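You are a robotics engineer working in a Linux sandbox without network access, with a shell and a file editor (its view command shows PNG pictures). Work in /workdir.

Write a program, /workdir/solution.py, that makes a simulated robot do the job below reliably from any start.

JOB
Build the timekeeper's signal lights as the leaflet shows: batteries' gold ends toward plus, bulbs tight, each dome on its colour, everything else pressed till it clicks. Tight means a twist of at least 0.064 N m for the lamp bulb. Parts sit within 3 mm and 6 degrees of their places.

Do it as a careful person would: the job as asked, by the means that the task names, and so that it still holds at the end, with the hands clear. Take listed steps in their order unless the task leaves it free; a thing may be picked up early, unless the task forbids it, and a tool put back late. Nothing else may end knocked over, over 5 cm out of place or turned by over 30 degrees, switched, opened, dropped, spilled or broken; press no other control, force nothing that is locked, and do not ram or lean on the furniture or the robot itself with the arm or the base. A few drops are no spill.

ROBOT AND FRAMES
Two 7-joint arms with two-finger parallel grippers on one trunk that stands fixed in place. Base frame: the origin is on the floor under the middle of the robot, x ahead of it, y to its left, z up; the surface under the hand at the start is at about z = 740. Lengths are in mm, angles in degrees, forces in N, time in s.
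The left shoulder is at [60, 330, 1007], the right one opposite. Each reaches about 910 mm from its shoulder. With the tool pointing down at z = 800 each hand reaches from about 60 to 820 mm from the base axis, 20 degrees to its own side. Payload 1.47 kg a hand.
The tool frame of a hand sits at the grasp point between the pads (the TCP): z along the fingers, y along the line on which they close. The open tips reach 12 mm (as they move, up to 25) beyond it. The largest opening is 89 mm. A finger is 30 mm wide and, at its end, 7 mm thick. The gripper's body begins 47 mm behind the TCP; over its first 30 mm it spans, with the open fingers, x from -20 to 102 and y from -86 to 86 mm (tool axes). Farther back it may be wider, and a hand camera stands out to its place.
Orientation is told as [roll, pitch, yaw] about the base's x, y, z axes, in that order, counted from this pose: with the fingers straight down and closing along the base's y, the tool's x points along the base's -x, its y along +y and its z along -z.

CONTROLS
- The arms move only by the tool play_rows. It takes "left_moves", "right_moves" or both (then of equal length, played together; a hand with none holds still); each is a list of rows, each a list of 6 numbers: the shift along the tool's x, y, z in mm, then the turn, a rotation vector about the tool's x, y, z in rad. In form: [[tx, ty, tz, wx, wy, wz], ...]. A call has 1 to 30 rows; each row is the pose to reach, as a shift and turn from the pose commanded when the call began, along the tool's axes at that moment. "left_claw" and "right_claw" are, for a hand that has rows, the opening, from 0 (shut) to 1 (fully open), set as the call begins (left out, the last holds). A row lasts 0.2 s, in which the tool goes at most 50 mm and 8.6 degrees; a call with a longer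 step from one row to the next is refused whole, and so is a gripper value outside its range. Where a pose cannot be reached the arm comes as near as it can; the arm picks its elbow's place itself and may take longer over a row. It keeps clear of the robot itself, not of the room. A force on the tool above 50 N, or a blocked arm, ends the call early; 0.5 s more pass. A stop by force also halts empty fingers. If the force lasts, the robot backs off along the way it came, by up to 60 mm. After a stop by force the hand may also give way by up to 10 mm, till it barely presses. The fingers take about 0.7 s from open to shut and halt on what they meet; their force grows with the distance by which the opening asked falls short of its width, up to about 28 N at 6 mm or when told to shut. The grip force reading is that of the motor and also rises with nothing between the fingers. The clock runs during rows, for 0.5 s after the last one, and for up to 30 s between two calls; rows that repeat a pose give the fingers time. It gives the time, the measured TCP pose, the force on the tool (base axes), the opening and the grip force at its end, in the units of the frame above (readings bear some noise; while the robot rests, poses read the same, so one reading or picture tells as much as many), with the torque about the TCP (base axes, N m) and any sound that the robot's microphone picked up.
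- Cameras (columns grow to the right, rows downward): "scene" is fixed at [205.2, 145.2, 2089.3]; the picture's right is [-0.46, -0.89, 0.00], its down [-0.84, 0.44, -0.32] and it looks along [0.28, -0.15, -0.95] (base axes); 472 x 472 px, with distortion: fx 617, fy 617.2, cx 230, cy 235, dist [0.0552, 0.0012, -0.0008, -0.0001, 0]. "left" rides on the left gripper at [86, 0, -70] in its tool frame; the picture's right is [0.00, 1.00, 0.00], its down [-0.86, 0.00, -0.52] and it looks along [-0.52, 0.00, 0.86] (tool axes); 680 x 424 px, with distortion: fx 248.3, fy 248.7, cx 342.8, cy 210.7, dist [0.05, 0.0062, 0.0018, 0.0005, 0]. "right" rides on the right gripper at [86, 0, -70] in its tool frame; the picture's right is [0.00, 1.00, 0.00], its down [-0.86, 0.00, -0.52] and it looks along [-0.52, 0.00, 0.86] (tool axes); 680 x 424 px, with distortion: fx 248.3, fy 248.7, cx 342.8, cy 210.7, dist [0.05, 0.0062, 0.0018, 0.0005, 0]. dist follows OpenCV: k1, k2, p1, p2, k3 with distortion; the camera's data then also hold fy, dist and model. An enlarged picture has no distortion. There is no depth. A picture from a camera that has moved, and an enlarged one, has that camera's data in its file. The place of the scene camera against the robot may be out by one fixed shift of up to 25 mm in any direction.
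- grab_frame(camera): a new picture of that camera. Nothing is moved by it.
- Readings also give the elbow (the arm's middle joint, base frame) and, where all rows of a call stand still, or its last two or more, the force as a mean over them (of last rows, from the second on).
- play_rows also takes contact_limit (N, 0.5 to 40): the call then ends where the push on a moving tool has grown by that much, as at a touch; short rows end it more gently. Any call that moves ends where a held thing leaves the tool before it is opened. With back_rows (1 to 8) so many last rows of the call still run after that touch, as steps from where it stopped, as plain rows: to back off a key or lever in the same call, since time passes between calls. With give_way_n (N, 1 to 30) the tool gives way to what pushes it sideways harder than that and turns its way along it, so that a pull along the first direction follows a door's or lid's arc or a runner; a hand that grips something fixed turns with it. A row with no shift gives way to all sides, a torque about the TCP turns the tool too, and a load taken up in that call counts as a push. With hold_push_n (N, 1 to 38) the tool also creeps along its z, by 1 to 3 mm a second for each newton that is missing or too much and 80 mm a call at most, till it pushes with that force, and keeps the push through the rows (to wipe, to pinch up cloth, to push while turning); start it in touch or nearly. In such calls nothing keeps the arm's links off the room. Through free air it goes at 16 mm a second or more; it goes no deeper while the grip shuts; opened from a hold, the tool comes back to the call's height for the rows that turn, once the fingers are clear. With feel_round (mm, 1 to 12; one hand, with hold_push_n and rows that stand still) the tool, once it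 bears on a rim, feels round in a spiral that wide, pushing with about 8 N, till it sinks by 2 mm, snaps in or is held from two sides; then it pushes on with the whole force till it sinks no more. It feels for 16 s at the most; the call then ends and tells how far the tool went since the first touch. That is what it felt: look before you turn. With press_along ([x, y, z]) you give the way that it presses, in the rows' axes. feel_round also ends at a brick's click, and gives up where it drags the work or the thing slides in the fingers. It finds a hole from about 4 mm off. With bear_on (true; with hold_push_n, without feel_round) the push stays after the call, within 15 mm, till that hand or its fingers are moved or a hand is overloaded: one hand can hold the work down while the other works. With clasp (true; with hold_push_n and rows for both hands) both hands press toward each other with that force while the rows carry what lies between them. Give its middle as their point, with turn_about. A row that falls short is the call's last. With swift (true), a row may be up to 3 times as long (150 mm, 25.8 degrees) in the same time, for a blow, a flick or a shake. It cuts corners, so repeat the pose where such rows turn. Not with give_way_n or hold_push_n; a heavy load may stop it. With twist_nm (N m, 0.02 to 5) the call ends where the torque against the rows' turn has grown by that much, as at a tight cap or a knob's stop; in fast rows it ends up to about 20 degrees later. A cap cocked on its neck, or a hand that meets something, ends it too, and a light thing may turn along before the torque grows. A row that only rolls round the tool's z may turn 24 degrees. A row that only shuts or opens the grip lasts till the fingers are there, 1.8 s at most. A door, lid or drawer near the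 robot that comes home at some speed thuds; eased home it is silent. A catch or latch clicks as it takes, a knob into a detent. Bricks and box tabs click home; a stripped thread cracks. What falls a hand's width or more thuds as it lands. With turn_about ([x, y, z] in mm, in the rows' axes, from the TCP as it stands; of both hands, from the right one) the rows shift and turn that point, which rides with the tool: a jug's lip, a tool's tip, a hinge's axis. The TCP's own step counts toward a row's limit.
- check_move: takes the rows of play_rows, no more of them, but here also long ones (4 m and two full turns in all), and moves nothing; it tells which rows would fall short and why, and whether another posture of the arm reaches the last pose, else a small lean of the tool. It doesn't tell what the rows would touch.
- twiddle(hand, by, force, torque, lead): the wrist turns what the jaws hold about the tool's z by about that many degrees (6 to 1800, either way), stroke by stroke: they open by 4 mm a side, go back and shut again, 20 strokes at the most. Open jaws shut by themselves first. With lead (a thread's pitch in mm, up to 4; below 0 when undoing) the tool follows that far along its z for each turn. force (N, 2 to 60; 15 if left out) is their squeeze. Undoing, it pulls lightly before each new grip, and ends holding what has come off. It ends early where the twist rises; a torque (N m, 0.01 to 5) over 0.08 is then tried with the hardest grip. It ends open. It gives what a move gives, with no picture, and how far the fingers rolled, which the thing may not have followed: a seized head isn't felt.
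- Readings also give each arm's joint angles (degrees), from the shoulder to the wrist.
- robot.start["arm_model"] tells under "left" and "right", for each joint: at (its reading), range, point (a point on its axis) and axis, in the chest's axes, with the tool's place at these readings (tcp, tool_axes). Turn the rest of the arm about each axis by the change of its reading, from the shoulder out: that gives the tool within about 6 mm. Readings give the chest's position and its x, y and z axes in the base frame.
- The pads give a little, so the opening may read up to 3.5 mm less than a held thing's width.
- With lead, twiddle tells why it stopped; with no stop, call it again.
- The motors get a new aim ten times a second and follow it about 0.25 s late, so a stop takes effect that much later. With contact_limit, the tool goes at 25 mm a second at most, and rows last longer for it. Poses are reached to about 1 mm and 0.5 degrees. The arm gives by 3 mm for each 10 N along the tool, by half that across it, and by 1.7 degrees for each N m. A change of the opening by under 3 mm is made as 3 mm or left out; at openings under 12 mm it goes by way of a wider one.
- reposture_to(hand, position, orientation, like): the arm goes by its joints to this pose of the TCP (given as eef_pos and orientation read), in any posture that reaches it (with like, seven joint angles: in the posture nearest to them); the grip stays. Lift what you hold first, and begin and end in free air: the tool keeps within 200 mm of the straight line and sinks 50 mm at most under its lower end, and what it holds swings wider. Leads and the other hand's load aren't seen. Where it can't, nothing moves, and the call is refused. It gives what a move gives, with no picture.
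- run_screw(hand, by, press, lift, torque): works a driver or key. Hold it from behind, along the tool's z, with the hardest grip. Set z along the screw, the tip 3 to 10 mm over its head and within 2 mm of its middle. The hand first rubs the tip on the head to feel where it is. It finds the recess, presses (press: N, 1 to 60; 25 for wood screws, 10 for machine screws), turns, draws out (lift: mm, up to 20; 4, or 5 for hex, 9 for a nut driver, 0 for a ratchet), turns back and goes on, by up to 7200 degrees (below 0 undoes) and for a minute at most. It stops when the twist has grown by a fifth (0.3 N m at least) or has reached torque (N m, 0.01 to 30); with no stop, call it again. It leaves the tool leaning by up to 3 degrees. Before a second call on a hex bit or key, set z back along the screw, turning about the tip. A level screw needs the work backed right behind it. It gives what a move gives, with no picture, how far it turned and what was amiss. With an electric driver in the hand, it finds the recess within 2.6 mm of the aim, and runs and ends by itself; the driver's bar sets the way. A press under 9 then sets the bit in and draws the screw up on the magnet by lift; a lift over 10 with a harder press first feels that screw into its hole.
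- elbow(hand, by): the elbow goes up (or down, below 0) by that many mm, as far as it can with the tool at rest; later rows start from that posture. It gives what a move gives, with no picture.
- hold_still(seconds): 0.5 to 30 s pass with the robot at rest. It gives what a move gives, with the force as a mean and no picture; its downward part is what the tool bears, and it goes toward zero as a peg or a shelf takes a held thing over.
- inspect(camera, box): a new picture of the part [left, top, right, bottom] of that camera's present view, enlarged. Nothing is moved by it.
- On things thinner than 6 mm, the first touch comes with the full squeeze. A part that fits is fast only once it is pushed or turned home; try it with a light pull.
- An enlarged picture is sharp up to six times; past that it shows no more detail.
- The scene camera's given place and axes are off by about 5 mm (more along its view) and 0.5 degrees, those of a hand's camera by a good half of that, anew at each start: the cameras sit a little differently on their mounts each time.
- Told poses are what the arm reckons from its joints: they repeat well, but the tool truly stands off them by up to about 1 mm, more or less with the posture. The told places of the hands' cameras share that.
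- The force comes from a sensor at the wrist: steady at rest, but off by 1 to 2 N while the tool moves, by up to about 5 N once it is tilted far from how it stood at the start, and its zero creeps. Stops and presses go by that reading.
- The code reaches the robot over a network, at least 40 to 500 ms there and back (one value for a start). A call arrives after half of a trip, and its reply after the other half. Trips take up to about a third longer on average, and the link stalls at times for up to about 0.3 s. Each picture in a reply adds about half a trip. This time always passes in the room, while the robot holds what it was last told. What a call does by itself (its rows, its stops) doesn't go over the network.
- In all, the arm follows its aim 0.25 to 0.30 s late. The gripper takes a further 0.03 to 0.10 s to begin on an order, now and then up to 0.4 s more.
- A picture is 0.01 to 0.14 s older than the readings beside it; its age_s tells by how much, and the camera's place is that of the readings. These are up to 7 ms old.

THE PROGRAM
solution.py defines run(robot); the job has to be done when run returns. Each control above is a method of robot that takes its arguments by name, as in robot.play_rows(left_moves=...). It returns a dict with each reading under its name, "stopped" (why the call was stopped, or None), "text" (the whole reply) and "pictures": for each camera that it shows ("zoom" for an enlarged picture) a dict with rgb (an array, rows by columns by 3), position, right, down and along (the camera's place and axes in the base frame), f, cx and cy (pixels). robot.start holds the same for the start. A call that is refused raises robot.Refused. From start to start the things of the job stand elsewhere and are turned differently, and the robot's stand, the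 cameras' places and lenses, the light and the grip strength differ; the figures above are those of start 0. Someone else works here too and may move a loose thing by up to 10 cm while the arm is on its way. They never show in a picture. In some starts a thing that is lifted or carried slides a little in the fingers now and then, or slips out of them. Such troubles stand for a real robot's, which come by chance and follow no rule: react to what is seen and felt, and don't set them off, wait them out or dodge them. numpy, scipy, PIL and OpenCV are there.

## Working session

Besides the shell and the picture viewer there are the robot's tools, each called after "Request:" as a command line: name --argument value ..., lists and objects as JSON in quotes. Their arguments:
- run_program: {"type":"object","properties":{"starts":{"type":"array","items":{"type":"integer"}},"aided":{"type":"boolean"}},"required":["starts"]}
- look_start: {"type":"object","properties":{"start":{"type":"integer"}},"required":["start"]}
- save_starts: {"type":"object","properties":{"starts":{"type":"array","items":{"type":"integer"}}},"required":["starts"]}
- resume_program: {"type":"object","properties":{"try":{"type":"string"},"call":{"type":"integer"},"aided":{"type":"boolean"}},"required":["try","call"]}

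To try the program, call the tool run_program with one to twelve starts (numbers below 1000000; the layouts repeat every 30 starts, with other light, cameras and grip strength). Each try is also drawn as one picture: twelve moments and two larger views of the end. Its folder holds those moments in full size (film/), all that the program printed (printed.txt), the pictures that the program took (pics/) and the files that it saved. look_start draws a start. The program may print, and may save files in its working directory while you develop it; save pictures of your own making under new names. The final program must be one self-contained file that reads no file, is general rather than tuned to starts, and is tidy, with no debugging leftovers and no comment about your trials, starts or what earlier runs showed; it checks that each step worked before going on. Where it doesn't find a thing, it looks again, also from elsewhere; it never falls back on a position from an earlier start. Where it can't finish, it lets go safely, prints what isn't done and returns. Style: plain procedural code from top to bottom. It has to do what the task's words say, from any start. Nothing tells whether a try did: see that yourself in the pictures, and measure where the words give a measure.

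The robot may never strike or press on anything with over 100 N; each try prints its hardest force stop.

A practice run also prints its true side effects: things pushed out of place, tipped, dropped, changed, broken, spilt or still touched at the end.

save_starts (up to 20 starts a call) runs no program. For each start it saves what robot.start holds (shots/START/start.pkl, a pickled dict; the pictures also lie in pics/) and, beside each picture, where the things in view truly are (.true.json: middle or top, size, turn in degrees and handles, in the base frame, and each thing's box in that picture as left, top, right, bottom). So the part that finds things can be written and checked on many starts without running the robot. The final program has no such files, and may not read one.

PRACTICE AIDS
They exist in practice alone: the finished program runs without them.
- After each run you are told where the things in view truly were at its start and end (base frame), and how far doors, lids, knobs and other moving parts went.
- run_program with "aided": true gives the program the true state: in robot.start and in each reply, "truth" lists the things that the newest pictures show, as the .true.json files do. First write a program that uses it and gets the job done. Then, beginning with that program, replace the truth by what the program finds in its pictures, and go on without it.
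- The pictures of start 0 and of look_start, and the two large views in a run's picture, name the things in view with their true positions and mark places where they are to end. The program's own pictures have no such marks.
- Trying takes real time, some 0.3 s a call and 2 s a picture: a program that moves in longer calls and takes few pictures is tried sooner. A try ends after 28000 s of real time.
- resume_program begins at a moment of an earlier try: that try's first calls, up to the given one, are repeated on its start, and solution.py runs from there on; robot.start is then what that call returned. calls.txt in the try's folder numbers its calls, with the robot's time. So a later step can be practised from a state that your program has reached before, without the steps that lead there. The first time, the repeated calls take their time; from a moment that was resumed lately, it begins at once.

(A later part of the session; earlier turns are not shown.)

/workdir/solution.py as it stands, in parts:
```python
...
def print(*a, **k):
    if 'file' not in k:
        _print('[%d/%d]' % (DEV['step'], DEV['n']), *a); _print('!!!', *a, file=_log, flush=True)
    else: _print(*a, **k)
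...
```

Request:
run_program --starts '[2023,2025,2028,2032]' --aided true

```text
start 2023: the program ran to its end; ended at 405 s after 202 calls; force stops 0; side effects: none; picture: runs/043_start2023/film.png
truly, at the start (base frame, mm): signal case middle [623.0, -67.0, 769.0], turned -90.0 degrees; lamp reflector middle [478.0, -277.0, 748.0], turned 162.0 degrees; lamp reflector middle [393.0, -321.0, 748.0], turned -139.0 degrees; lamp reflector middle [763.0, -39.0, 748.0], turned -166.0 degrees; thick battery middle [431.0, 130.0, 753.0], turned -57.0 degrees; thick battery middle [740.0, 233.0, 753.0], turned -141.0 degrees; battery cover middle [463.0, 218.0, 756.0], turned 13.0 degrees; lamp bulb middle [764.0, -220.0, 752.0], turned -129.0 degrees; lamp bulb middle [444.0, -90.0, 752.0], turned 171.0 degrees; lamp bulb middle [666.0, -472.0, 752.0], turned 117.0 degrees; green dome middle [620.0, -353.0, 767.0], turned -26.0 degrees; amber dome middle [801.0, -371.0, 767.0], turned 25.0 degrees; red dome middle [721.0, 155.0, 767.0], turned -89.0 degrees; button cap middle [491.0, 48.0, 750.0], turned 179.0 degrees; bulb holder middle [633.0, -257.0, 750.0], turned -90.0 degrees; battery rest middle [598.0, 128.0, 745.0], turned -90.0 degrees
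truly, at the end (base frame, mm): signal case middle [623.0, -67.0, 769.0], turned -90.0 degrees; lamp reflector middle [478.0, -277.0, 748.0], turned 162.0 degrees; lamp reflector middle [393.0, -321.0, 748.0], turned -139.0 degrees; lamp reflector middle [763.0, -39.0, 748.0], turned -166.0 degrees; thick battery middle [431.0, 130.0, 753.0], turned -57.0 degrees; thick battery middle [740.0, 233.0, 753.0], turned -141.0 degrees; battery cover middle [463.0, 218.0, 756.0], turned 13.0 degrees; lamp bulb middle [764.0, -220.0, 752.0], turned -129.0 degrees; lamp bulb middle [657.0, 15.0, 809.0], turned -111.0 degrees; lamp bulb middle [657.0, -149.0, 809.0], turned -124.0 degrees; green dome middle [620.0, -353.0, 767.0], turned -26.0 degrees; amber dome middle [801.0, -371.0, 767.0], turned 25.0 degrees; red dome middle [721.0, 155.0, 767.0], turned -89.0 degrees; button cap middle [491.0, 48.0, 750.0], turned 179.0 degrees; bulb holder middle [633.0, -257.0, 750.0], turned -90.0 degrees; leaflet middle [944.0, -26.0, 873.0], turned -91.0 degrees
[7/114] grip 29 open 0.003 gripped -0.013 undoing (from open) 0.103 0.103 0.093 0.098 0.103 0.083 0.078 0.073 0.053 0.038 0.023 0.013 0.008
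[9/200] grip 28 open 0.007 gripped 0.020 undoing (from open) -0.008 0.112 0.102 0.107 0.092 0.097 0.087 0.072 0.057 0.047 0.027 0.017 -0.003

start 2025: the program ran to its end; ended at 436 s after 200 calls; force stops 0; side effects: none; picture: runs/043_start2025/film.png
truly, at the start (base frame, mm): signal case middle [573.0, -67.0, 769.0], turned -90.0 degrees; lamp reflector middle [471.0, -437.0, 748.0], turned -60.0 degrees; lamp reflector middle [448.0, -214.0, 748.0], turned 1.0 degrees; lamp reflector middle [724.0, -55.0, 748.0], turned -128.0 degrees; thick battery middle [467.0, 221.0, 753.0], turned 115.0 degrees; thick battery middle [412.0, -91.0, 753.0], turned -121.0 degrees; battery cover middle [613.0, 306.0, 756.0], turned -6.0 degrees; lamp bulb middle [349.0, -283.0, 752.0], turned -72.0 degrees; lamp bulb middle [289.0, -187.0, 752.0], turned 108.0 degrees; lamp bulb middle [694.0, -377.0, 752.0], turned 175.0 degrees; green dome middle [619.0, 220.0, 767.0], turned -31.0 degrees; amber dome middle [722.0, -206.0, 767.0], turned -17.0 degrees; red dome middle [414.0, 58.0, 767.0], turned 140.0 degrees; button cap middle [740.0, 241.0, 750.0], turned 70.0 degrees; bulb holder middle [583.0, -257.0, 750.0], turned -90.0 degrees; battery rest middle [548.0, 128.0, 745.0], turned -90.0 degrees
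truly, at the end (base frame, mm): signal case middle [572.0, -68.0, 769.0], turned -90.0 degrees; lamp reflector middle [471.0, -437.0, 748.0], turned -60.0 degrees; lamp reflector middle [448.0, -214.0, 748.0], turned 1.0 degrees; lamp reflector middle [724.0, -55.0, 748.0], turned -128.0 degrees; thick battery middle [467.0, 221.0, 753.0], turned 115.0 degrees; thick battery middle [412.0, -91.0, 753.0], turned -121.0 degrees; battery cover middle [613.0, 306.0, 756.0], turned -6.0 degrees; lamp bulb middle [349.0, -283.0, 752.0], turned -72.0 degrees; lamp bulb middle [607.0, -149.0, 809.0], turned 53.0 degrees; lamp bulb middle [606.0, 15.0, 809.0], turned -110.0 degrees; green dome middle [619.0, 220.0, 767.0], turned -31.0 degrees; amber dome middle [722.0, -206.0, 767.0], turned -17.0 degrees; red dome middle [414.0, 58.0, 767.0], turned 140.0 degrees; button cap middle [740.0, 241.0, 750.0], turned 70.0 degrees; bulb holder middle [583.0, -257.0, 750.0], turned -90.0 degrees; leaflet middle [888.0, -69.0, 873.0], turned -89.0 degrees
[7/115] grip 28 open 0.010 gripped 0.020 undoing (from open) 0.100 0.085 0.090 0.100 0.080 0.090 0.080 0.070 0.040 0.020 0.010 -0.010 0.000
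[9/197] grip 28 open 0.003 gripped 0.017 undoing (from open) 0.098 0.108 0.108 0.093 0.098 0.073 0.068 0.058 0.038 0.023 0.003 -0.002 -0.002

start 2028: the program ran to its end; ended at 437 s after 202 calls; force stops 0; side effects: none; picture: runs/043_start2028/film.png
truly, at the start (base frame, mm): signal case middle [428.0, -68.0, 769.0], turned -86.0 degrees; lamp reflector middle [688.0, -395.0, 748.0], turned -83.0 degrees; lamp reflector middle [606.0, -123.0, 748.0], turned 72.0 degrees; lamp reflector middle [740.0, -285.0, 748.0], turned -159.0 degrees; thick battery middle [703.0, 127.0, 753.0], turned -34.0 degrees; thick battery middle [596.0, -45.0, 753.0], turned 65.0 degrees; battery cover middle [527.0, 316.0, 756.0], turned -86.0 degrees; lamp bulb middle [677.0, -173.0, 752.0], turned 74.0 degrees; lamp bulb middle [597.0, -387.0, 752.0], turned -32.0 degrees; lamp bulb middle [739.0, -159.0, 752.0], turned -90.0 degrees; green dome middle [724.0, -45.0, 767.0], turned -98.0 degrees; amber dome middle [709.0, 39.0, 767.0], turned 114.0 degrees; red dome middle [792.0, 245.0, 767.0], turned 126.0 degrees; button cap middle [558.0, 35.0, 750.0], turned 96.0 degrees; battery rest middle [548.0, 128.0, 745.0], turned -90.0 degrees; bulb holder middle [583.0, -257.0, 750.0], turned -90.0 degrees
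truly, at the end (base frame, mm): signal case middle [429.0, -68.0, 769.0], turned -86.0 degrees; lamp reflector middle [688.0, -395.0, 748.0], turned -83.0 degrees; lamp reflector middle [606.0, -123.0, 748.0], turned 72.0 degrees; lamp reflector middle [740.0, -285.0, 748.0], turned -159.0 degrees; thick battery middle [703.0, 127.0, 753.0], turned -34.0 degrees; thick battery middle [596.0, -45.0, 753.0], turned 65.0 degrees; battery cover middle [527.0, 316.0, 756.0], turned -86.0 degrees; lamp bulb middle [469.0, -147.0, 809.0], turned 47.0 degrees; lamp bulb middle [457.0, 16.0, 809.0], turned 5.0 degrees; lamp bulb middle [741.0, -159.0, 752.0], turned -53.0 degrees; green dome middle [724.0, -45.0, 767.0], turned -98.0 degrees; amber dome middle [709.0, 39.0, 767.0], turned 114.0 degrees; red dome middle [792.0, 245.0, 767.0], turned 126.0 degrees; button cap middle [558.0, 35.0, 750.0], turned 96.0 degrees; bulb holder middle [583.0, -257.0, 750.0], turned -90.0 degrees; battery rest middle [548.0, 128.0, 745.0], turned -90.0 degrees
[7/116] grip 28 open 0.000 gripped 0.000 undoing (from open) 0.105 0.115 0.110 0.105 0.110 0.100 0.095 0.095 0.060 0.065 0.030 0.005 -0.005
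[9/200] grip 28 open 0.000 gripped 0.003 undoing (from open) 0.065 0.085 0.085 0.065 0.065 0.055 0.040 0.040 0.020 0.010 -0.010 -0.010 0.005

start 2032: the program ran to its end; ended at 463 s after 202 calls; force stops 0; side effects: none; picture: runs/043_start2032/film.png
truly, at the start (base frame, mm): signal case middle [573.0, -67.0, 769.0], turned -90.0 degrees; lamp reflector middle [416.0, -311.0, 748.0], turned 14.0 degrees; lamp reflector middle [571.0, -385.0, 748.0], turned -58.0 degrees; lamp reflector middle [443.0, -224.0, 748.0], turned 12.0 degrees; thick battery middle [530.0, 143.0, 758.0], turned -83.0 degrees; thick battery middle [689.0, -32.0, 753.0], turned -105.0 degrees; battery cover middle [728.0, 297.0, 756.0], turned 11.0 degrees; lamp bulb middle [720.0, -109.0, 752.0], turned 173.0 degrees; lamp bulb middle [770.0, -306.0, 752.0], turned 46.0 degrees; lamp bulb middle [347.0, -250.0, 752.0], turned -93.0 degrees; green dome middle [435.0, -127.0, 767.0], turned 170.0 degrees; amber dome middle [741.0, -206.0, 767.0], turned 27.0 degrees; red dome middle [742.0, 92.0, 767.0], turned 5.0 degrees; button cap middle [663.0, 175.0, 750.0], turned -27.0 degrees; bulb holder middle [583.0, -257.0, 750.0], turned -90.0 degrees; battery rest middle [498.0, 166.0, 745.0], turned -88.0 degrees
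truly, at the end (base frame, mm): signal case middle [573.0, -67.0, 769.0], turned -90.0 degrees; lamp reflector middle [416.0, -311.0, 748.0], turned 14.0 degrees; lamp reflector middle [571.0, -385.0, 748.0], turned -58.0 degrees; lamp reflector middle [443.0, -224.0, 748.0], turned 12.0 degrees; thick battery middle [530.0, 143.0, 758.0], turned -83.0 degrees; thick battery middle [689.0, -32.0, 753.0], turned -105.0 degrees; battery cover middle [728.0, 297.0, 756.0], turned 11.0 degrees; lamp bulb middle [720.0, -109.0, 752.0], turned 173.0 degrees; lamp bulb middle [607.0, 15.0, 809.0], turned -110.0 degrees; lamp bulb middle [607.0, -149.0, 809.0], turned -127.0 degrees; green dome middle [435.0, -127.0, 767.0], turned 170.0 degrees; amber dome middle [741.0, -206.0, 767.0], turned 27.0 degrees; red dome middle [742.0, 92.0, 767.0], turned 5.0 degrees; button cap middle [663.0, 175.0, 750.0], turned -27.0 degrees; bulb holder middle [583.0, -257.0, 750.0], turned -90.0 degrees; leaflet middle [898.0, -48.0, 873.0], turned -89.0 degrees
[7/112] grip 28 open 0.000 gripped 0.010 undoing (from open) 0.100 0.090 0.100 0.100 0.075 0.080 0.065 0.060 0.045 0.010 0.000 0.000 -0.010
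[9/200] grip 28 open 0.000 gripped 0.020 undoing (from open) 0.085 0.100 0.110 0.105 0.080 0.095 0.070 0.065 0.040 0.020 0.010 0.000 -0.005
```

```bash
cd /workdir; cat dev/build.sh; dev/build.sh; wc -l solution.py; python -c "import ast;ast.parse(open('solution.py').read());print('ok')"; grep -n "open(\|pickle\|truth\|imwrite\|\.save(" solution.py; tail -60 solution.py
```

```text
#!/bin/bash
# usage: build.sh [extra files]  -> solution.py
cd /workdir; cat src/[1-9]*.py "$@" > solution.py; python3 -m py_compile solution.py
2048 solution.py
ok
def put_aside(hand):
    """Lays the held part gently on a free place or, failing that, right below the hand."""
    part, aside = held[hand][0], place_aside(hand)
    if aside:
        travel(hand, raised(aside[1], 40))
        set_down(hand, 55)
        part["pose"] = aside[0]
    else:
        set_down(hand, aim[hand][0][2] - TABLE)
        world["stale"] = True


def carry_out(kind, colour, spot):
    """One step of the leaflet, tried again after setbacks."""
    world.update(mishaps=[], mirages=[], misses=0, nudges=0, clicks=0)
    for attempt in range(ATTEMPTS):
        try:
            if attempt:
                recover()
            if world["stale"]:
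                chart_again(kind, colour, attempt)
            part = next((part for part in world["parts"] if part["seat"] == spot), None)
            part = part or bring(kind, colour, spot)
            if kind == "bulb":
                screw_tight(part)
            elif kind == "reflector":
                check_in_seat(link["working"], part)
            elif not world["clicks"]:
                press_home(part)
            return
        except (Setback, link["robot"].Refused, ValueError) as trouble:
            print("Setback:", trouble)
            world["mishaps"].append(link["goal"])
    raise Setback("the %s could not be fitted" % kind)


def finish():
    """Leaves the hands empty and clear of the work."""
    try:
        recover()
        if link["working"]:
            park(link["working"])
    except (Setback, link["robot"].Refused, ValueError) as trouble:
        print("The hand could not be parked:", trouble)
        for hand in list(held):
            set_down(hand, aim[hand][0][2] - TABLE)


def run(robot):
    begin(robot)
    left_to_do = list(STEPS)
    try:
        get_bearings()
        while left_to_do:
            carry_out(*left_to_do[0])
            del left_to_do[0]
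    except Exception as trouble:
        print("Stopped:", trouble)
        print("Not done:", ", ".join(step[0] for step in left_to_do))
    finish()
```

```bash
cd /workdir; sed -n 1,520p solution.py
```

```text
"""Builds the timekeeper's signal lights in the order of the leaflet.

The hand cameras survey the table and are calibrated on the case's coloured rings. Each part is then
found by fitting its outline, taken with a planned grip, checked in the hand and put in its seat.
Lengths are in mm, angles in degrees and forces in N.
"""
import itertools
import math

import cv2
import numpy as np
from scipy.optimize import least_squares
from scipy.spatial.transform import Rotation

HANDS = ("left", "right")
UP = np.array([0.0, 0.0, 1.0])
FINGERS_DOWN = np.diag([-1.0, 1.0, -1.0])
CAMERA_AT = np.array([86.0, 0.0, -70.0])
CAMERA_PITCH = 31.1
FULL_OPENING = 88.7
TABLE = 740.0
DECK = TABLE + 38.0
SIDE = {"left": 1, "right": -1}
PARKING = np.array([230.0, 620.0, 1030.0])

link = {}       # the robot
reading = {}    # its newest readings
aim = {}        # per hand, the pose last commanded
arm = {}        # per hand, the arm's joints with all angles at zero
mount = {}      # per hand, the correction of its camera's place
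balance = {}    # per hand, the gains that take out its camera's colour cast
held = {}       # per hand, the part that it holds and that part's pose in the tool's frame
world = dict(parts=[], blocks=[], leaflet=[], case=None, clicks=0, stale=False, mishaps=[], mirages=[])


class Setback(Exception):
    """A step did not work out and may be tried again."""


# ---------------------------------------------------------------- geometry

def turn(axis, degrees):
    return Rotation.from_rotvec(np.multiply.outer(np.radians(degrees), np.asarray(axis, float))).as_matrix()


def unit(v):
    return v / np.maximum(np.linalg.norm(v, axis=-1, keepdims=True), 1e-9)


def heading_of(v):
    return math.degrees(math.atan2(v[1], v[0]))


def angle_between(a, b):
    return np.degrees(np.arccos(np.clip(np.sum(unit(a) * unit(b), axis=-1), -1, 1)))


def rotation_between(A, B):
    return math.degrees(Rotation.from_matrix(A.T @ B).magnitude())


def tilted(heading, tilt):
    """Tool axes with the camera's side toward that heading and raised by that tilt."""
    return turn(UP, heading) @ turn([0, -1, 0], tilt) @ np.diag([1.0, -1.0, -1.0])


def compose(a, b):
    """Poses are pairs of a place and axes; b is given in the frame of a."""
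    return a[0] + a[1] @ b[0], a[1] @ b[1]


def invert(a):
    return -a[1].T @ a[0], a[1].T


def place(pose, points):
    return pose[0] + np.asarray(points, float) @ pose[1].T


def raised(pose, height):
    return pose[0] + UP * height, pose[1]


# ---------------------------------------------------------------- kinematics

def read_arm(hand, start):
    model = start["arm_model"][hand]
    points, axes = np.array(model["point"], float), unit(np.array(model["axis"], float))
    tcp, tool = np.array(model["tcp"], float), np.array(model["tool_axes"], float).T
    for j in range(7):
        back = turn(axes[j], -model["at"][j])
        points[j + 1:] = (points[j + 1:] - points[j]) @ back.T + points[j]
        axes[j + 1:] = axes[j + 1:] @ back.T
        tcp, tool = back @ (tcp - points[j]) + points[j], back @ tool
    chest = np.array(start["chest position"], float), np.array(start["chest axes"], float).T
    axes = axes @ chest[1].T
    low, high = np.array(model["range"], float).T + [[6], [-6]]
    low[3] = 26
    arm[hand] = dict(points=place(chest, points), axes=axes, tool=compose(chest, (tcp, tool)), low=low, high=high,
                     skew=np.array([np.cross(np.eye(3), a) for a in axes]))


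def forward(hand, joints):
    """For rows of joint angles: the tool's places and axes, and the joints' places and axes."""
    model, angles = arm[hand], np.radians(joints)
    R, t = np.tile(np.eye(3), (len(angles), 1, 1)), np.zeros((len(angles), 3))
    points, axes = np.empty((2, len(angles), 7, 3))
    for j, skew in enumerate(model["skew"]):
        points[:, j], axes[:, j] = R @ model["points"][j] + t, R @ model["axes"][j]
        angle = angles[:, j, None, None]
        R = R @ (np.eye(3) + np.sin(angle) * skew + (1 - np.cos(angle)) * (skew @ skew))
        t = points[:, j] - R @ model["points"][j]
    return R @ model["tool"][0] + t, R @ model["tool"][1], points, axes


def inverse(hand, p, R, like=None):
    """Joint angles for rows of tool poses, with the elbow up, and a cost that is infinite out of reach."""
    model = arm[hand]
    wrist = p - 200 * R[:, :, 2] - model["points"][0]
    joints = np.tile([0.0, 20, 0, 90, 0, 60, 0], (len(p), 1))
    joints[:, 0] = np.degrees(np.arctan2(wrist[:, 1], wrist[:, 0])) * model["axes"][0][2]
    if like is not None:
        joints[:, :6] = like[:6]
    for step in range(36):
        at, axes, points, spins = forward(hand, joints)
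        error = np.hstack([(p - at) / 300, R[:, :, 2] - axes[:, :, 2]])
        J = np.concatenate([np.cross(spins, at[:, None] - points) / 300, np.cross(spins, axes[:, None, :, 2])], 2)
        J = J[:, :6].transpose(0, 2, 1)
        drift = -np.radians(joints[:, :6]) * [0, 0, 0.4, 0, 0.25, 0] * (step < 24 and like is None)
        damped = J @ J.transpose(0, 2, 1) + (2e-3 if step < 24 else 2e-4) * np.eye(6)
        rest = np.linalg.solve(damped, error[:, :, None] - J @ drift[:, :, None])
        change = drift + (J.transpose(0, 2, 1) @ rest)[:, :, 0]
        change *= np.minimum(1, 0.35 / np.maximum(np.abs(change).max(1, keepdims=True), 1e-9))
        joints[:, :6] = np.clip(joints[:, :6] + np.degrees(change), model["low"][:6], model["high"][:6])
    at, axes, _, spins = forward(hand, joints)
    joints[:, 6] = np.degrees(np.arctan2(np.sum(np.cross(axes[:, :, 0], R[:, :, 0]) * spins[:, 6], 1),
                                         np.sum(axes[:, :, 0] * R[:, :, 0], 1)))
    miss = np.linalg.norm(p - at, axis=1) + 3 * angle_between(axes[:, :, 2], R[:, :, 2])
    size = np.abs(joints)
    cost = (np.maximum(45 - joints[:, 3], 0) * 0.6 + np.maximum(joints[:, 3] - 148, 0) * 1.5
            + np.maximum(size[:, 6] - 130, 0) * 0.4 + np.maximum(size[:, 4] - 45, 0) * 0.3 + size[:, 2] * 0.1)
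    from_other = np.linalg.norm(p[:, :2] - PARKING[:2] * [1, -SIDE[hand]], axis=1)
    from_shoulder = np.linalg.norm(wrist + [0, 2 * model["points"][0][1], 0], axis=1)
    cost += np.maximum(500 - from_other, 0) * 0.1 + np.maximum(380 - from_shoulder, 0) * 0.1
    for other, (place_then, axes_then) in world["mishaps"]:
        alike = (np.linalg.norm(p - place_then, axis=1) < 130) & (np.sum(R * axes_then, (1, 2)) > 2.75)
        cost += 10 * alike * (other == hand)
    usable = ((miss < 0.7) & (size[:, 6] < model["high"][6]) & (size[:, 4] < 110) & (joints[:, 3] < 166)
              & (from_other > 280) & (from_shoulder > 280))
    return joints, np.where(usable, cost, np.inf)


# ---------------------------------------------------------------- shapes and clearances

def lathe(*profile):
    """Points of a turned body from pairs of height and radius."""
    angles = np.radians(np.arange(0, 360, 7.5))
    return np.array([[r * math.cos(a), r * math.sin(a), z] for z, r in profile for a in angles])


def lattice(xs, ys, zs):
    return np.array([[x, y, z] for x in xs for y in ys for z in zs], float)


# Each kind of part, about its middle, with z toward its top (a battery's: toward its gold end):
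# its body in convex pieces, half its size, the height at which it is gripped, how far past that the finger tips
# may reach (best first), how it can rest (a tilt, a roll and its middle's height; the usual way first),
# how it may be propped up, and the edge of the hollow in its underside, if that is what tells its ends apart.
KINDS = {
    "battery": dict(body=[lathe((-25, 12), (-24.2, 12.8), (22.6, 12.8), (23.4, 12))],
                    half=(12.8, 12.8, 25), grip=0, over=(8, 5.5, 3.5), rests=[(90, 0, 12.8), (0, 0, 25)]),
    "cover": dict(body=[lattice((-61.1, 61.1), (-20.3, 20.3), (-16.4, 16.4))],
                  half=(61.3, 20.4, 16.4), grip=0, over=(6.5, 2, -3),
                  rests=[(0, 0, 16.4), (90, 0, 61.3), (90, 90, 20.4), (180, 0, 16.4)],
                  hollow=lattice((-58.6, 58.6), (-17.8, 17.8), [-16.4])),
    "cap": dict(body=[lathe((-9.7, 15.9), (6.2, 15.9), (9.7, 13))],
                half=(15.9, 15.9, 9.7), grip=0, over=(5, 2, -1),
                rests=[(0, 0, 9.7), (90, 0, 15.9), (180, 0, 9.7)], hollow=lathe((-8.7, 5.15))),
    "reflector": dict(body=[lathe((-8, 19.5), (-7, 20.5), (8, 20.5))],
                      half=(20.5, 20.5, 8), grip=0, over=(-0.5, -2, 2),
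                      rests=[(0, 0, 8), (90, 0, 20.5), (180, 0, 8)], hollow=lathe((-8, 11.5))),
    "bulb": dict(body=[lathe((25.8, 0), (25, 5.6), (22, 10.6), (18, 13.3), (13, 14.1), (8, 14.1), (2, 12.6), (-5, 8.2)),
                       lathe((-5, 8.2), (-11.2, 7.5)), lathe((-11.2, 5.6), (-23.2, 5.4), (-24.2, 3))],
                 half=(14.1, 14.1, 26), grip=11, over=(9, 6.5, 4.5), rests=[(76, 0, 11.6), (170, 0, 25.8)]),
    "dome": dict(body=[lathe((-33.5, 26.8), (17.8, 26.7), (25, 23.7), (30, 17.4), (32.3, 11.3), (33.5, 0))],
                 half=(26.9, 26.9, 33.5), grip=0, over=(12, 8, 4), rests=[(90, 0, 26.8), (0, 0, 33.5)],
                 propped=[(27, 0, 42)]),
}

# Places on the case, in its own frame: the origin lies under its middle on the floor.
SOCKETS = {"green": (-82.0, 34.7), "amber": (0.0, 34.7), "red": (82.0, 34.7)}
CELLS = ((-77.2, -43.3), (-22.5, -43.3))
BAY = (-49.9, -43.3)
STEM = (74.3, -43.3)

# The leaflet's steps: each part's kind and colour, and where its middle sits in the end.
STEPS = ([("battery", "red and gold", (x, y, DECK + 15)) for x, y in CELLS]
         + [("cover", "white", (*BAY, DECK + 17)), ("cap", "white", (*STEM, DECK + 14))]
         + [("reflector", "metal", (x, y, DECK + 8)) for x, y in SOCKETS.values()]
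         + [("bulb", "grey", (x, y, DECK + 31)) for x, y in SOCKETS.values()]
         + [("dome", colour, (x, y, DECK + 33.5)) for colour, (x, y) in SOCKETS.items()])


def block(pose, half, turned=False):
    """An obstacle: a box, or a cylinder about its z axis."""
    return pose[0], pose[1], np.array(half, float), turned


def part_blocks(part):
    pose, kind = part["pose"], part["kind"]
    if kind == "bulb":
        return [block((place(pose, [0, 0, 11]), pose[1]), (13.5, 13.5, 13.5), True),
                block((place(pose, [0, 0, -13]), pose[1]), (8, 8, 13), True)]
    return [block(pose, KINDS[kind]["half"], kind != "cover")]


def case_blocks():
    def standing(x, y, half_x, half_y, top, turned=False):
        middle = place(world["case"], [x, y, (TABLE + top) / 2])
        return block((middle, world["case"][1]), (half_x, half_y, (top - TABLE) / 2), turned)

    blocks = [standing(0, 0, 130, 78, DECK), standing(*STEM, 5, 5, DECK + 16, True)]
    for x, y in SOCKETS.values():
        blocks += [standing(x, y, 10.3, 10.3, DECK + 20, True), standing(x, y, 23.5, 23.5, DECK + 5, True)]
    for x, y in CELLS:
        for end in (-1, 1):
            blocks += [standing(x + 21 * end, y, 3, 16.4, DECK + 12), standing(x + 27 * end, y, 1.5, 9, DECK + 19)]
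    return blocks


def obstacles(without=None):
    """Everything known to stand on the table."""
    blocks = world["blocks"] + world["leaflet"] + (case_blocks() if world["case"] else [])
    carried = [part for part, _ in held.values()]
    for part in world["parts"]:
        if part["pose"] is not None and not any(part is other for other in carried + [without]):
            blocks += part_blocks(part)
    return blocks


def distance_to(points, blocks, ground=TABLE):
    """How far each point is from the ground and the blocks; below zero within them."""
    gap = points[..., 2] - ground
    flat = points.reshape(-1, 3)
    low, high = flat.min(0, initial=np.inf) - 40, flat.max(0, initial=-np.inf) + 40
    for middle, axes, half, turned in blocks:
        extent = np.abs(axes) @ half
        if (middle + extent < low).any() or (middle - extent > high).any():
            continue
        x, y, z = np.moveaxis(np.abs((points - middle) @ axes), -1, 0)
        sides = [np.hypot(x, y) - half[0], z - half[2]] if turned else [x - half[0], y - half[1], z - half[2]]
        outside = np.sqrt(sum(np.maximum(side, 0) ** 2 for side in sides))
        gap = np.minimum(gap, outside + np.minimum(np.max(sides, 0), 0))
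    return gap


def tip_length(opening):
    """How far the finger tips reach beyond the TCP."""
    return math.sqrt(55 ** 2 - (35.5 - (FULL_OPENING - opening) / 2) ** 2) - 30


def hand_pieces(opening):
    """The hand as convex pieces in the tool's frame: two pads, then the parts behind them."""
    tip, inner = tip_length(opening), opening / 2
    pads, links = [], []
    for side in (-1, 1):
        pads.append(np.vstack([lattice((-15, -7.5, 0, 7.5, 15), (inner, inner + 7), (tip, tip - 9, tip - 22, tip - 38)),
                               lattice((-7, 7), [inner + 12], (tip - 9, tip - 22))]) * [1, side, 1])
        links.append(np.vstack([lattice((-14, 14), (inner - 2, inner + 14, inner + 27), (tip - 40, tip - 56)),
                                lattice((-10, 10), [inner + 42], (tip - 70, tip - 85)),
                                lattice((-14, 14), (12, 40), [-62])]) * [1, side, 1])
    body = np.vstack([lattice((-20, 0, 20), (-45, -22, 0, 22, 45), [-47]),
                      lattice((-30, 30), (-50, 0, 50), (-85, -120)), lattice((-48,), (-20, 0, 20), (-85, -125)),
                      lathe((-155, 42), (-200, 45), (-250, 60))[::6]])
    camera = lattice((70, 87, 104), (-14, 14), (-60, -78, -96))
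    return pads + links + [body, camera]


def clearance(p, R, points, blocks):
    """For rows of tool poses, the least distance of points that ride with the tool from the blocks."""
    return distance_to(p[:, None] + points @ R.transpose(0, 2, 1), blocks).min(1)


def riding_points(hand):
    """Points all over a hand and what it holds."""
    points = hand_pieces(reading[hand + "_opening"])
    if hand in held:
        part, pose = held[hand]
        half = np.array(KINDS[part["kind"]]["half"])
        points.append(place(pose, lattice((-1, 0, 1), (-1, 0, 1), (-1, 0, 1)) * half))
    return np.vstack(points)


# ---------------------------------------------------------------- moving

def call(control, **arguments):
    reply = getattr(link["robot"], control)(**arguments)
    reading.update({name: value for name, value in reply.items() if name.startswith(HANDS)})
    heard = str(reply.get("heard") or "")
    world["clicks"] += "snap" in heard or "click" in heard
    return reply


def tool_pose(hand):
    axes = Rotation.from_euler("xyz", reading[hand + "_orientation"], degrees=True).as_matrix() @ FINGERS_DOWN
    return np.array(reading[hand + "_eef_pos"], float), axes


def is_at(hand, pose, within=3.0):
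    p, R = tool_pose(hand)
    return np.linalg.norm(p - pose[0]) < within and rotation_between(R, pose[1]) < within


def play(hand, poses, opening=None, **options):
    """Plays tool poses as rows and keeps track of the commanded pose. Tells why it stopped, or None."""
    back = invert(aim[hand])
    rows = [np.r_[p, Rotation.from_matrix(R).as_rotvec()].tolist() for p, R in (compose(back, x) for x in poses)]
    if opening is not None:
        options[hand + "_claw"] = float(np.clip(opening / FULL_OPENING, 0, 1))
    reply = call("play_rows", **{hand + "_moves": rows}, **options)
    aim[hand] = poses[-1]
    if reply["stopped"] or "hold_push_n" in options or "out of reach" in reply["text"]:
        aim[hand] = tool_pose(hand)
    return reply["stopped"]


def move(hand, pose, step=40.0, rest=1, **options):
    """Moves the tool in a straight line."""
    p, R = aim[hand]
    spin = Rotation.from_matrix(R.T @ pose[1]).as_rotvec()
    count = math.ceil(max(min(np.linalg.norm(pose[0] - p) / step, 24), math.degrees(np.linalg.norm(spin)) / 7, 1))
    poses = [(p + (pose[0] - p) * s, R @ Rotation.from_rotvec(spin * s).as_matrix())
             for s in np.arange(1, count + 1) / count]
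    return play(hand, poses + poses[-1:] * rest, **options)


def set_opening(hand, opening):
    if abs(opening - reading[hand + "_opening"]) > 2:
        play(hand, [aim[hand]] * 3, opening)


def reposture(hand, pose, joints):
    """Goes to a pose by the joints. Tells whether the robot found a way."""
    angles = Rotation.from_matrix(pose[1] @ FINGERS_DOWN).as_euler("xyz", degrees=True)
    try:
        reply = call("reposture_to", hand=hand, position=pose[0].tolist(), orientation=angles.tolist(),
                     like=joints.tolist())
    except link["robot"].Refused:
        return False
    aim[hand] = pose
    if reply["stopped"] or not is_at(hand, pose, 10):
        aim[hand] = tool_pose(hand)
        raise Setback("the arm stopped on its way: %s" % reply["stopped"])
    return True


def route(hand, goal, goal_joints):
    """Three legs of joint angles (up, across, down), no higher than it takes to keep clear of what stands about."""
    ends = [tool_pose(hand), goal]
    blocks, points = obstacles(), riding_points(hand)
    stops = [np.array(reading[hand + "_joint angles"], float)] * 2 + [goal_joints] * 2
    best = -np.inf, None
    for height in (0, 860, 900, 950, 1000, 1050, 1100):
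        for via, (p, R) in enumerate(ends, 1):
            if height > p[2]:
                inward = (arm[hand]["points"][0] - p) * [1, 1, 0]
                pull = np.clip(np.linalg.norm(inward) - 640, 0, 0.35 * (height - p[2]))
                above = p + UP * (height - p[2]) + unit(inward) * pull
                (higher,), (cost,) = inverse(hand, above[None], R[None], stops[via])
                higher[6] = np.clip(stops[via][6] + (higher[6] - stops[via][6] + 180) % 360 - 180, -172, 172)
                if np.abs(higher - stops[via]).max() < (70 if np.isfinite(cost) else 25):
                    stops[via] = higher
        legs = [np.linspace(a, b, int(np.abs(b - a).max() * 2) + 1) for a, b in zip(stops, stops[1:])]
        gaps = []
        for leg in legs:
            p, R, joints, _ = forward(hand, np.vstack([leg[::4], leg[-1]]))
            forearm = np.linspace(joints[:, 3], joints[:, 5], 5, axis=1)
            gaps.append(np.minimum(clearance(p, R, points, blocks), distance_to(forearm, blocks).min(1) - 60))
            if leg is legs[1]:
                over_table = clearance(p, R, points, [])
        spare = min(gaps[0].min() - min(gaps[0][0] - 3, 20), gaps[1].min() - 26, over_table.min() - 66,
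                    gaps[2].min() - np.clip(gaps[2][-1] - 3, 0, 20))
        if spare > best[0] and min(gaps[1].min(), gaps[2].min(), gaps[0].min() - min(gaps[0][0] - 3, 0)) > 0:
            best = spare, legs
        if spare >= 0:
            break
    if best[1] is None:
        raise Setback("no free way leads there")
    return best[1]


def follow(hand, poses):
    """Plays a dense path of tool poses as rows."""
    rows = [aim[hand]]
    for pose, following in zip(poses, poses[1:]):
        if np.linalg.norm(following[0] - rows[-1][0]) > 25 or rotation_between(following[1], rows[-1][1]) > 7.5:
            rows.append(pose)
    if play(hand, rows[1:] + poses[-1:] * 2) or not is_at(hand, poses[-1], 10):
        aim[hand] = tool_pose(hand)
        raise Setback("the arm fell short on its way")


def glide(hand, leg, end=None):
    """Goes along a path of joint angles: by the joints, in pieces if need be, or else by rows."""
    p, R, _, _ = forward(hand, leg)
    poses = list(zip(p, R))[:-1] + [end or (p[-1], R[-1])]
    off_line = np.linalg.norm(np.cross(p - p[0], unit(p[-1] - p[0])), axis=1).max()
    if off_line < 150 and p[:, 2].min() > min(p[0, 2], p[-1, 2]) - 35 and reposture(hand, poses[-1], leg[-1]):
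        return
    if len(leg) < 60:
        follow(hand, poses)
    else:
        glide(hand, leg[:len(leg) // 2 + 1])
        glide(hand, leg[len(leg) // 2:], end)


def travel(hand, goal):
    """Takes the tool through free air to a pose, with the other arm out of the way."""
    if link["working"] not in (None, hand):
        park(link["working"])
    link.update(working=hand, goal=(hand, goal))
    joints, cost = inverse(hand, goal[0][None], goal[1][None])
    if not np.isfinite(cost[0]):
        raise Setback("a pose is out of reach")
    if not is_at(hand, aim[hand], 1.5):
        aim[hand] = tool_pose(hand)
    legs = [leg for leg in route(hand, goal, joints[0]) if len(leg) > 2]
    for leg in legs:
        glide(hand, leg, goal if leg is legs[-1] else None)
    if aim[hand] is not goal or not is_at(hand, goal, 1.0):
        move(hand, goal)


def travel_above(hand, pose, highest, lowest):
    """Takes the tool above a pose, as high as the arm's reach allows between these two heights."""
    heights = np.linspace(highest, lowest, 4)
    _, costs = inverse(hand, pose[0] + heights[:, None] * UP, np.tile(pose[1], (4, 1, 1)))
    travel(hand, raised(pose, heights[np.isfinite(costs).argmax()]))


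def park(hand):
    link["working"] = hand
    travel(hand, (PARKING * [1, SIDE[hand], 1], tilted(60 * SIDE[hand], 0)))
    link["working"] = None


# ---------------------------------------------------------------- cameras

SLANTS = (0, 12, -12, 24, 36, -24)


def corrected(view, correction):
    """The view with its camera shifted and turned on its mount (mm and degrees, in the tool's axes)."""
    axes = view["tool"][1]
    spin = Rotation.from_rotvec(axes @ np.radians(correction[3:])).as_matrix()
    return dict(view, pose=(view["told"][0] + axes @ correction[:3], spin @ view["told"][1]))


def project(view, points):
    seen = (np.asarray(points, float) - view["pose"][0]) @ view["pose"][1]
    return seen[..., :2] / np.maximum(seen[..., 2:], 1) * view["f"] + view["centre"]


def on_level(view, pixels, height):
    """Where the rays through these pixels meet a level plane."""
    flat = (np.asarray(pixels, float) - view["centre"]) / view["f"]
    rays = np.concatenate([flat, np.ones_like(flat[..., :1])], -1) @ view["pose"][1].T
    return view["pose"][0] + rays * (height - view["pose"][0][2]) / np.minimum(rays[..., 2:], -1e-3)


def as_view(hand, picture):
    told = np.array(picture["position"], float), np.array([picture[k] for k in ("right", "down", "along")], float).T
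    view = dict(hand=hand, rgb=np.asarray(picture["rgb"], np.uint8), told=told, tool=tool_pose(hand),
                opening=reading[hand + "_opening"], f=picture["f"], centre=np.array([picture["cx"], picture["cy"]]))
    return corrected(view, mount[hand])


def enlarged(hand, box):
    return as_view(hand, call("inspect", camera=hand, box=[int(x) for x in box])["pictures"]["zoom"])


def picture_of(hand, points, margin):
    """An enlarged picture that takes in these points and a margin round them."""
    lens = link["lens"][hand]
    pitch = math.radians(CAMERA_PITCH)
    axes = np.array([[0, 1, 0], [-math.cos(pitch), 0, -math.sin(pitch)], [-math.sin(pitch), 0, math.cos(pitch)]]).T
    view = dict(pose=compose(tool_pose(hand), (CAMERA_AT, axes)), f=lens["f"], centre=np.r_[lens["cx"], lens["cy"]])
    points = np.reshape(points, (-1, 3))
    pixels = project(view, points)
    size = np.array(lens["rgb"].shape[1::-1], float)
    spread = np.ptp(pixels, axis=0) + 2 * margin * view["f"] / np.linalg.norm(points.mean(0) - view["pose"][0])
    half = size / 2 * np.clip((spread / size).max(), 0.2, 1)
    middle = np.clip((pixels.min(0) + pixels.max(0)) / 2, half, size - half)
    return enlarged(hand, np.r_[middle - half, middle + half])


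def viewing_pose(target, axes, distance):
    """Where a tool with these axes has the target in the clear upper part of its picture."""
    sight = math.radians(CAMERA_PITCH - 12)
    return target - axes @ (CAMERA_AT + distance * np.array([-math.sin(sight), 0, math.cos(sight)])), axes


def go_to_view(target, hands=HANDS, distance=200.0, headings=range(0, 360, 30), slants=SLANTS, part=None):
    """Brings a hand's camera above a place, with a free line of sight. Tells which hand."""
    trials = [(heading, slant, distance + more) for heading in headings for slant in slants for more in (0, 40, 90)]
    poses = [viewing_pose(target, tilted(heading, CAMERA_PITCH - 12 + slant), far) for heading, slant, far in trials]
    p, R = (np.array(x) for x in zip(*poses))
    sight = unit(p + R @ CAMERA_AT - target)[:, None] * np.arange(30, 160, 15)[:, None] + target
    hidden = np.maximum(22 - distance_to(sight, obstacles(part)).min(1), 0)
    wanted = np.array([abs(slant) * 0.7 + (far - distance) * 0.15 for _, slant, far in trials]) + hidden * 2
    if part and "hollow" in KINDS[part["kind"]]:
        wanted += 100 * np.maximum(0.5 - np.abs(unit(sight[:, 0] - target) @ part["pose"][1][:, 2]), 0)
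    costs = []
    for hand in hands:
        joints, cost = inverse(hand, p, R)
        cost[clearance(p, R, riding_points(hand), obstacles()) < 18] = np.inf
        costs.append(cost + wanted + 0.04 * np.abs(joints - reading[hand + "_joint angles"]).sum(1)
                     + 12 * (link.get("working") not in (None, hand)))
    which, best = np.unravel_index(np.argmin(costs), np.shape(costs))
    if not np.isfinite(costs[which][best]):
```

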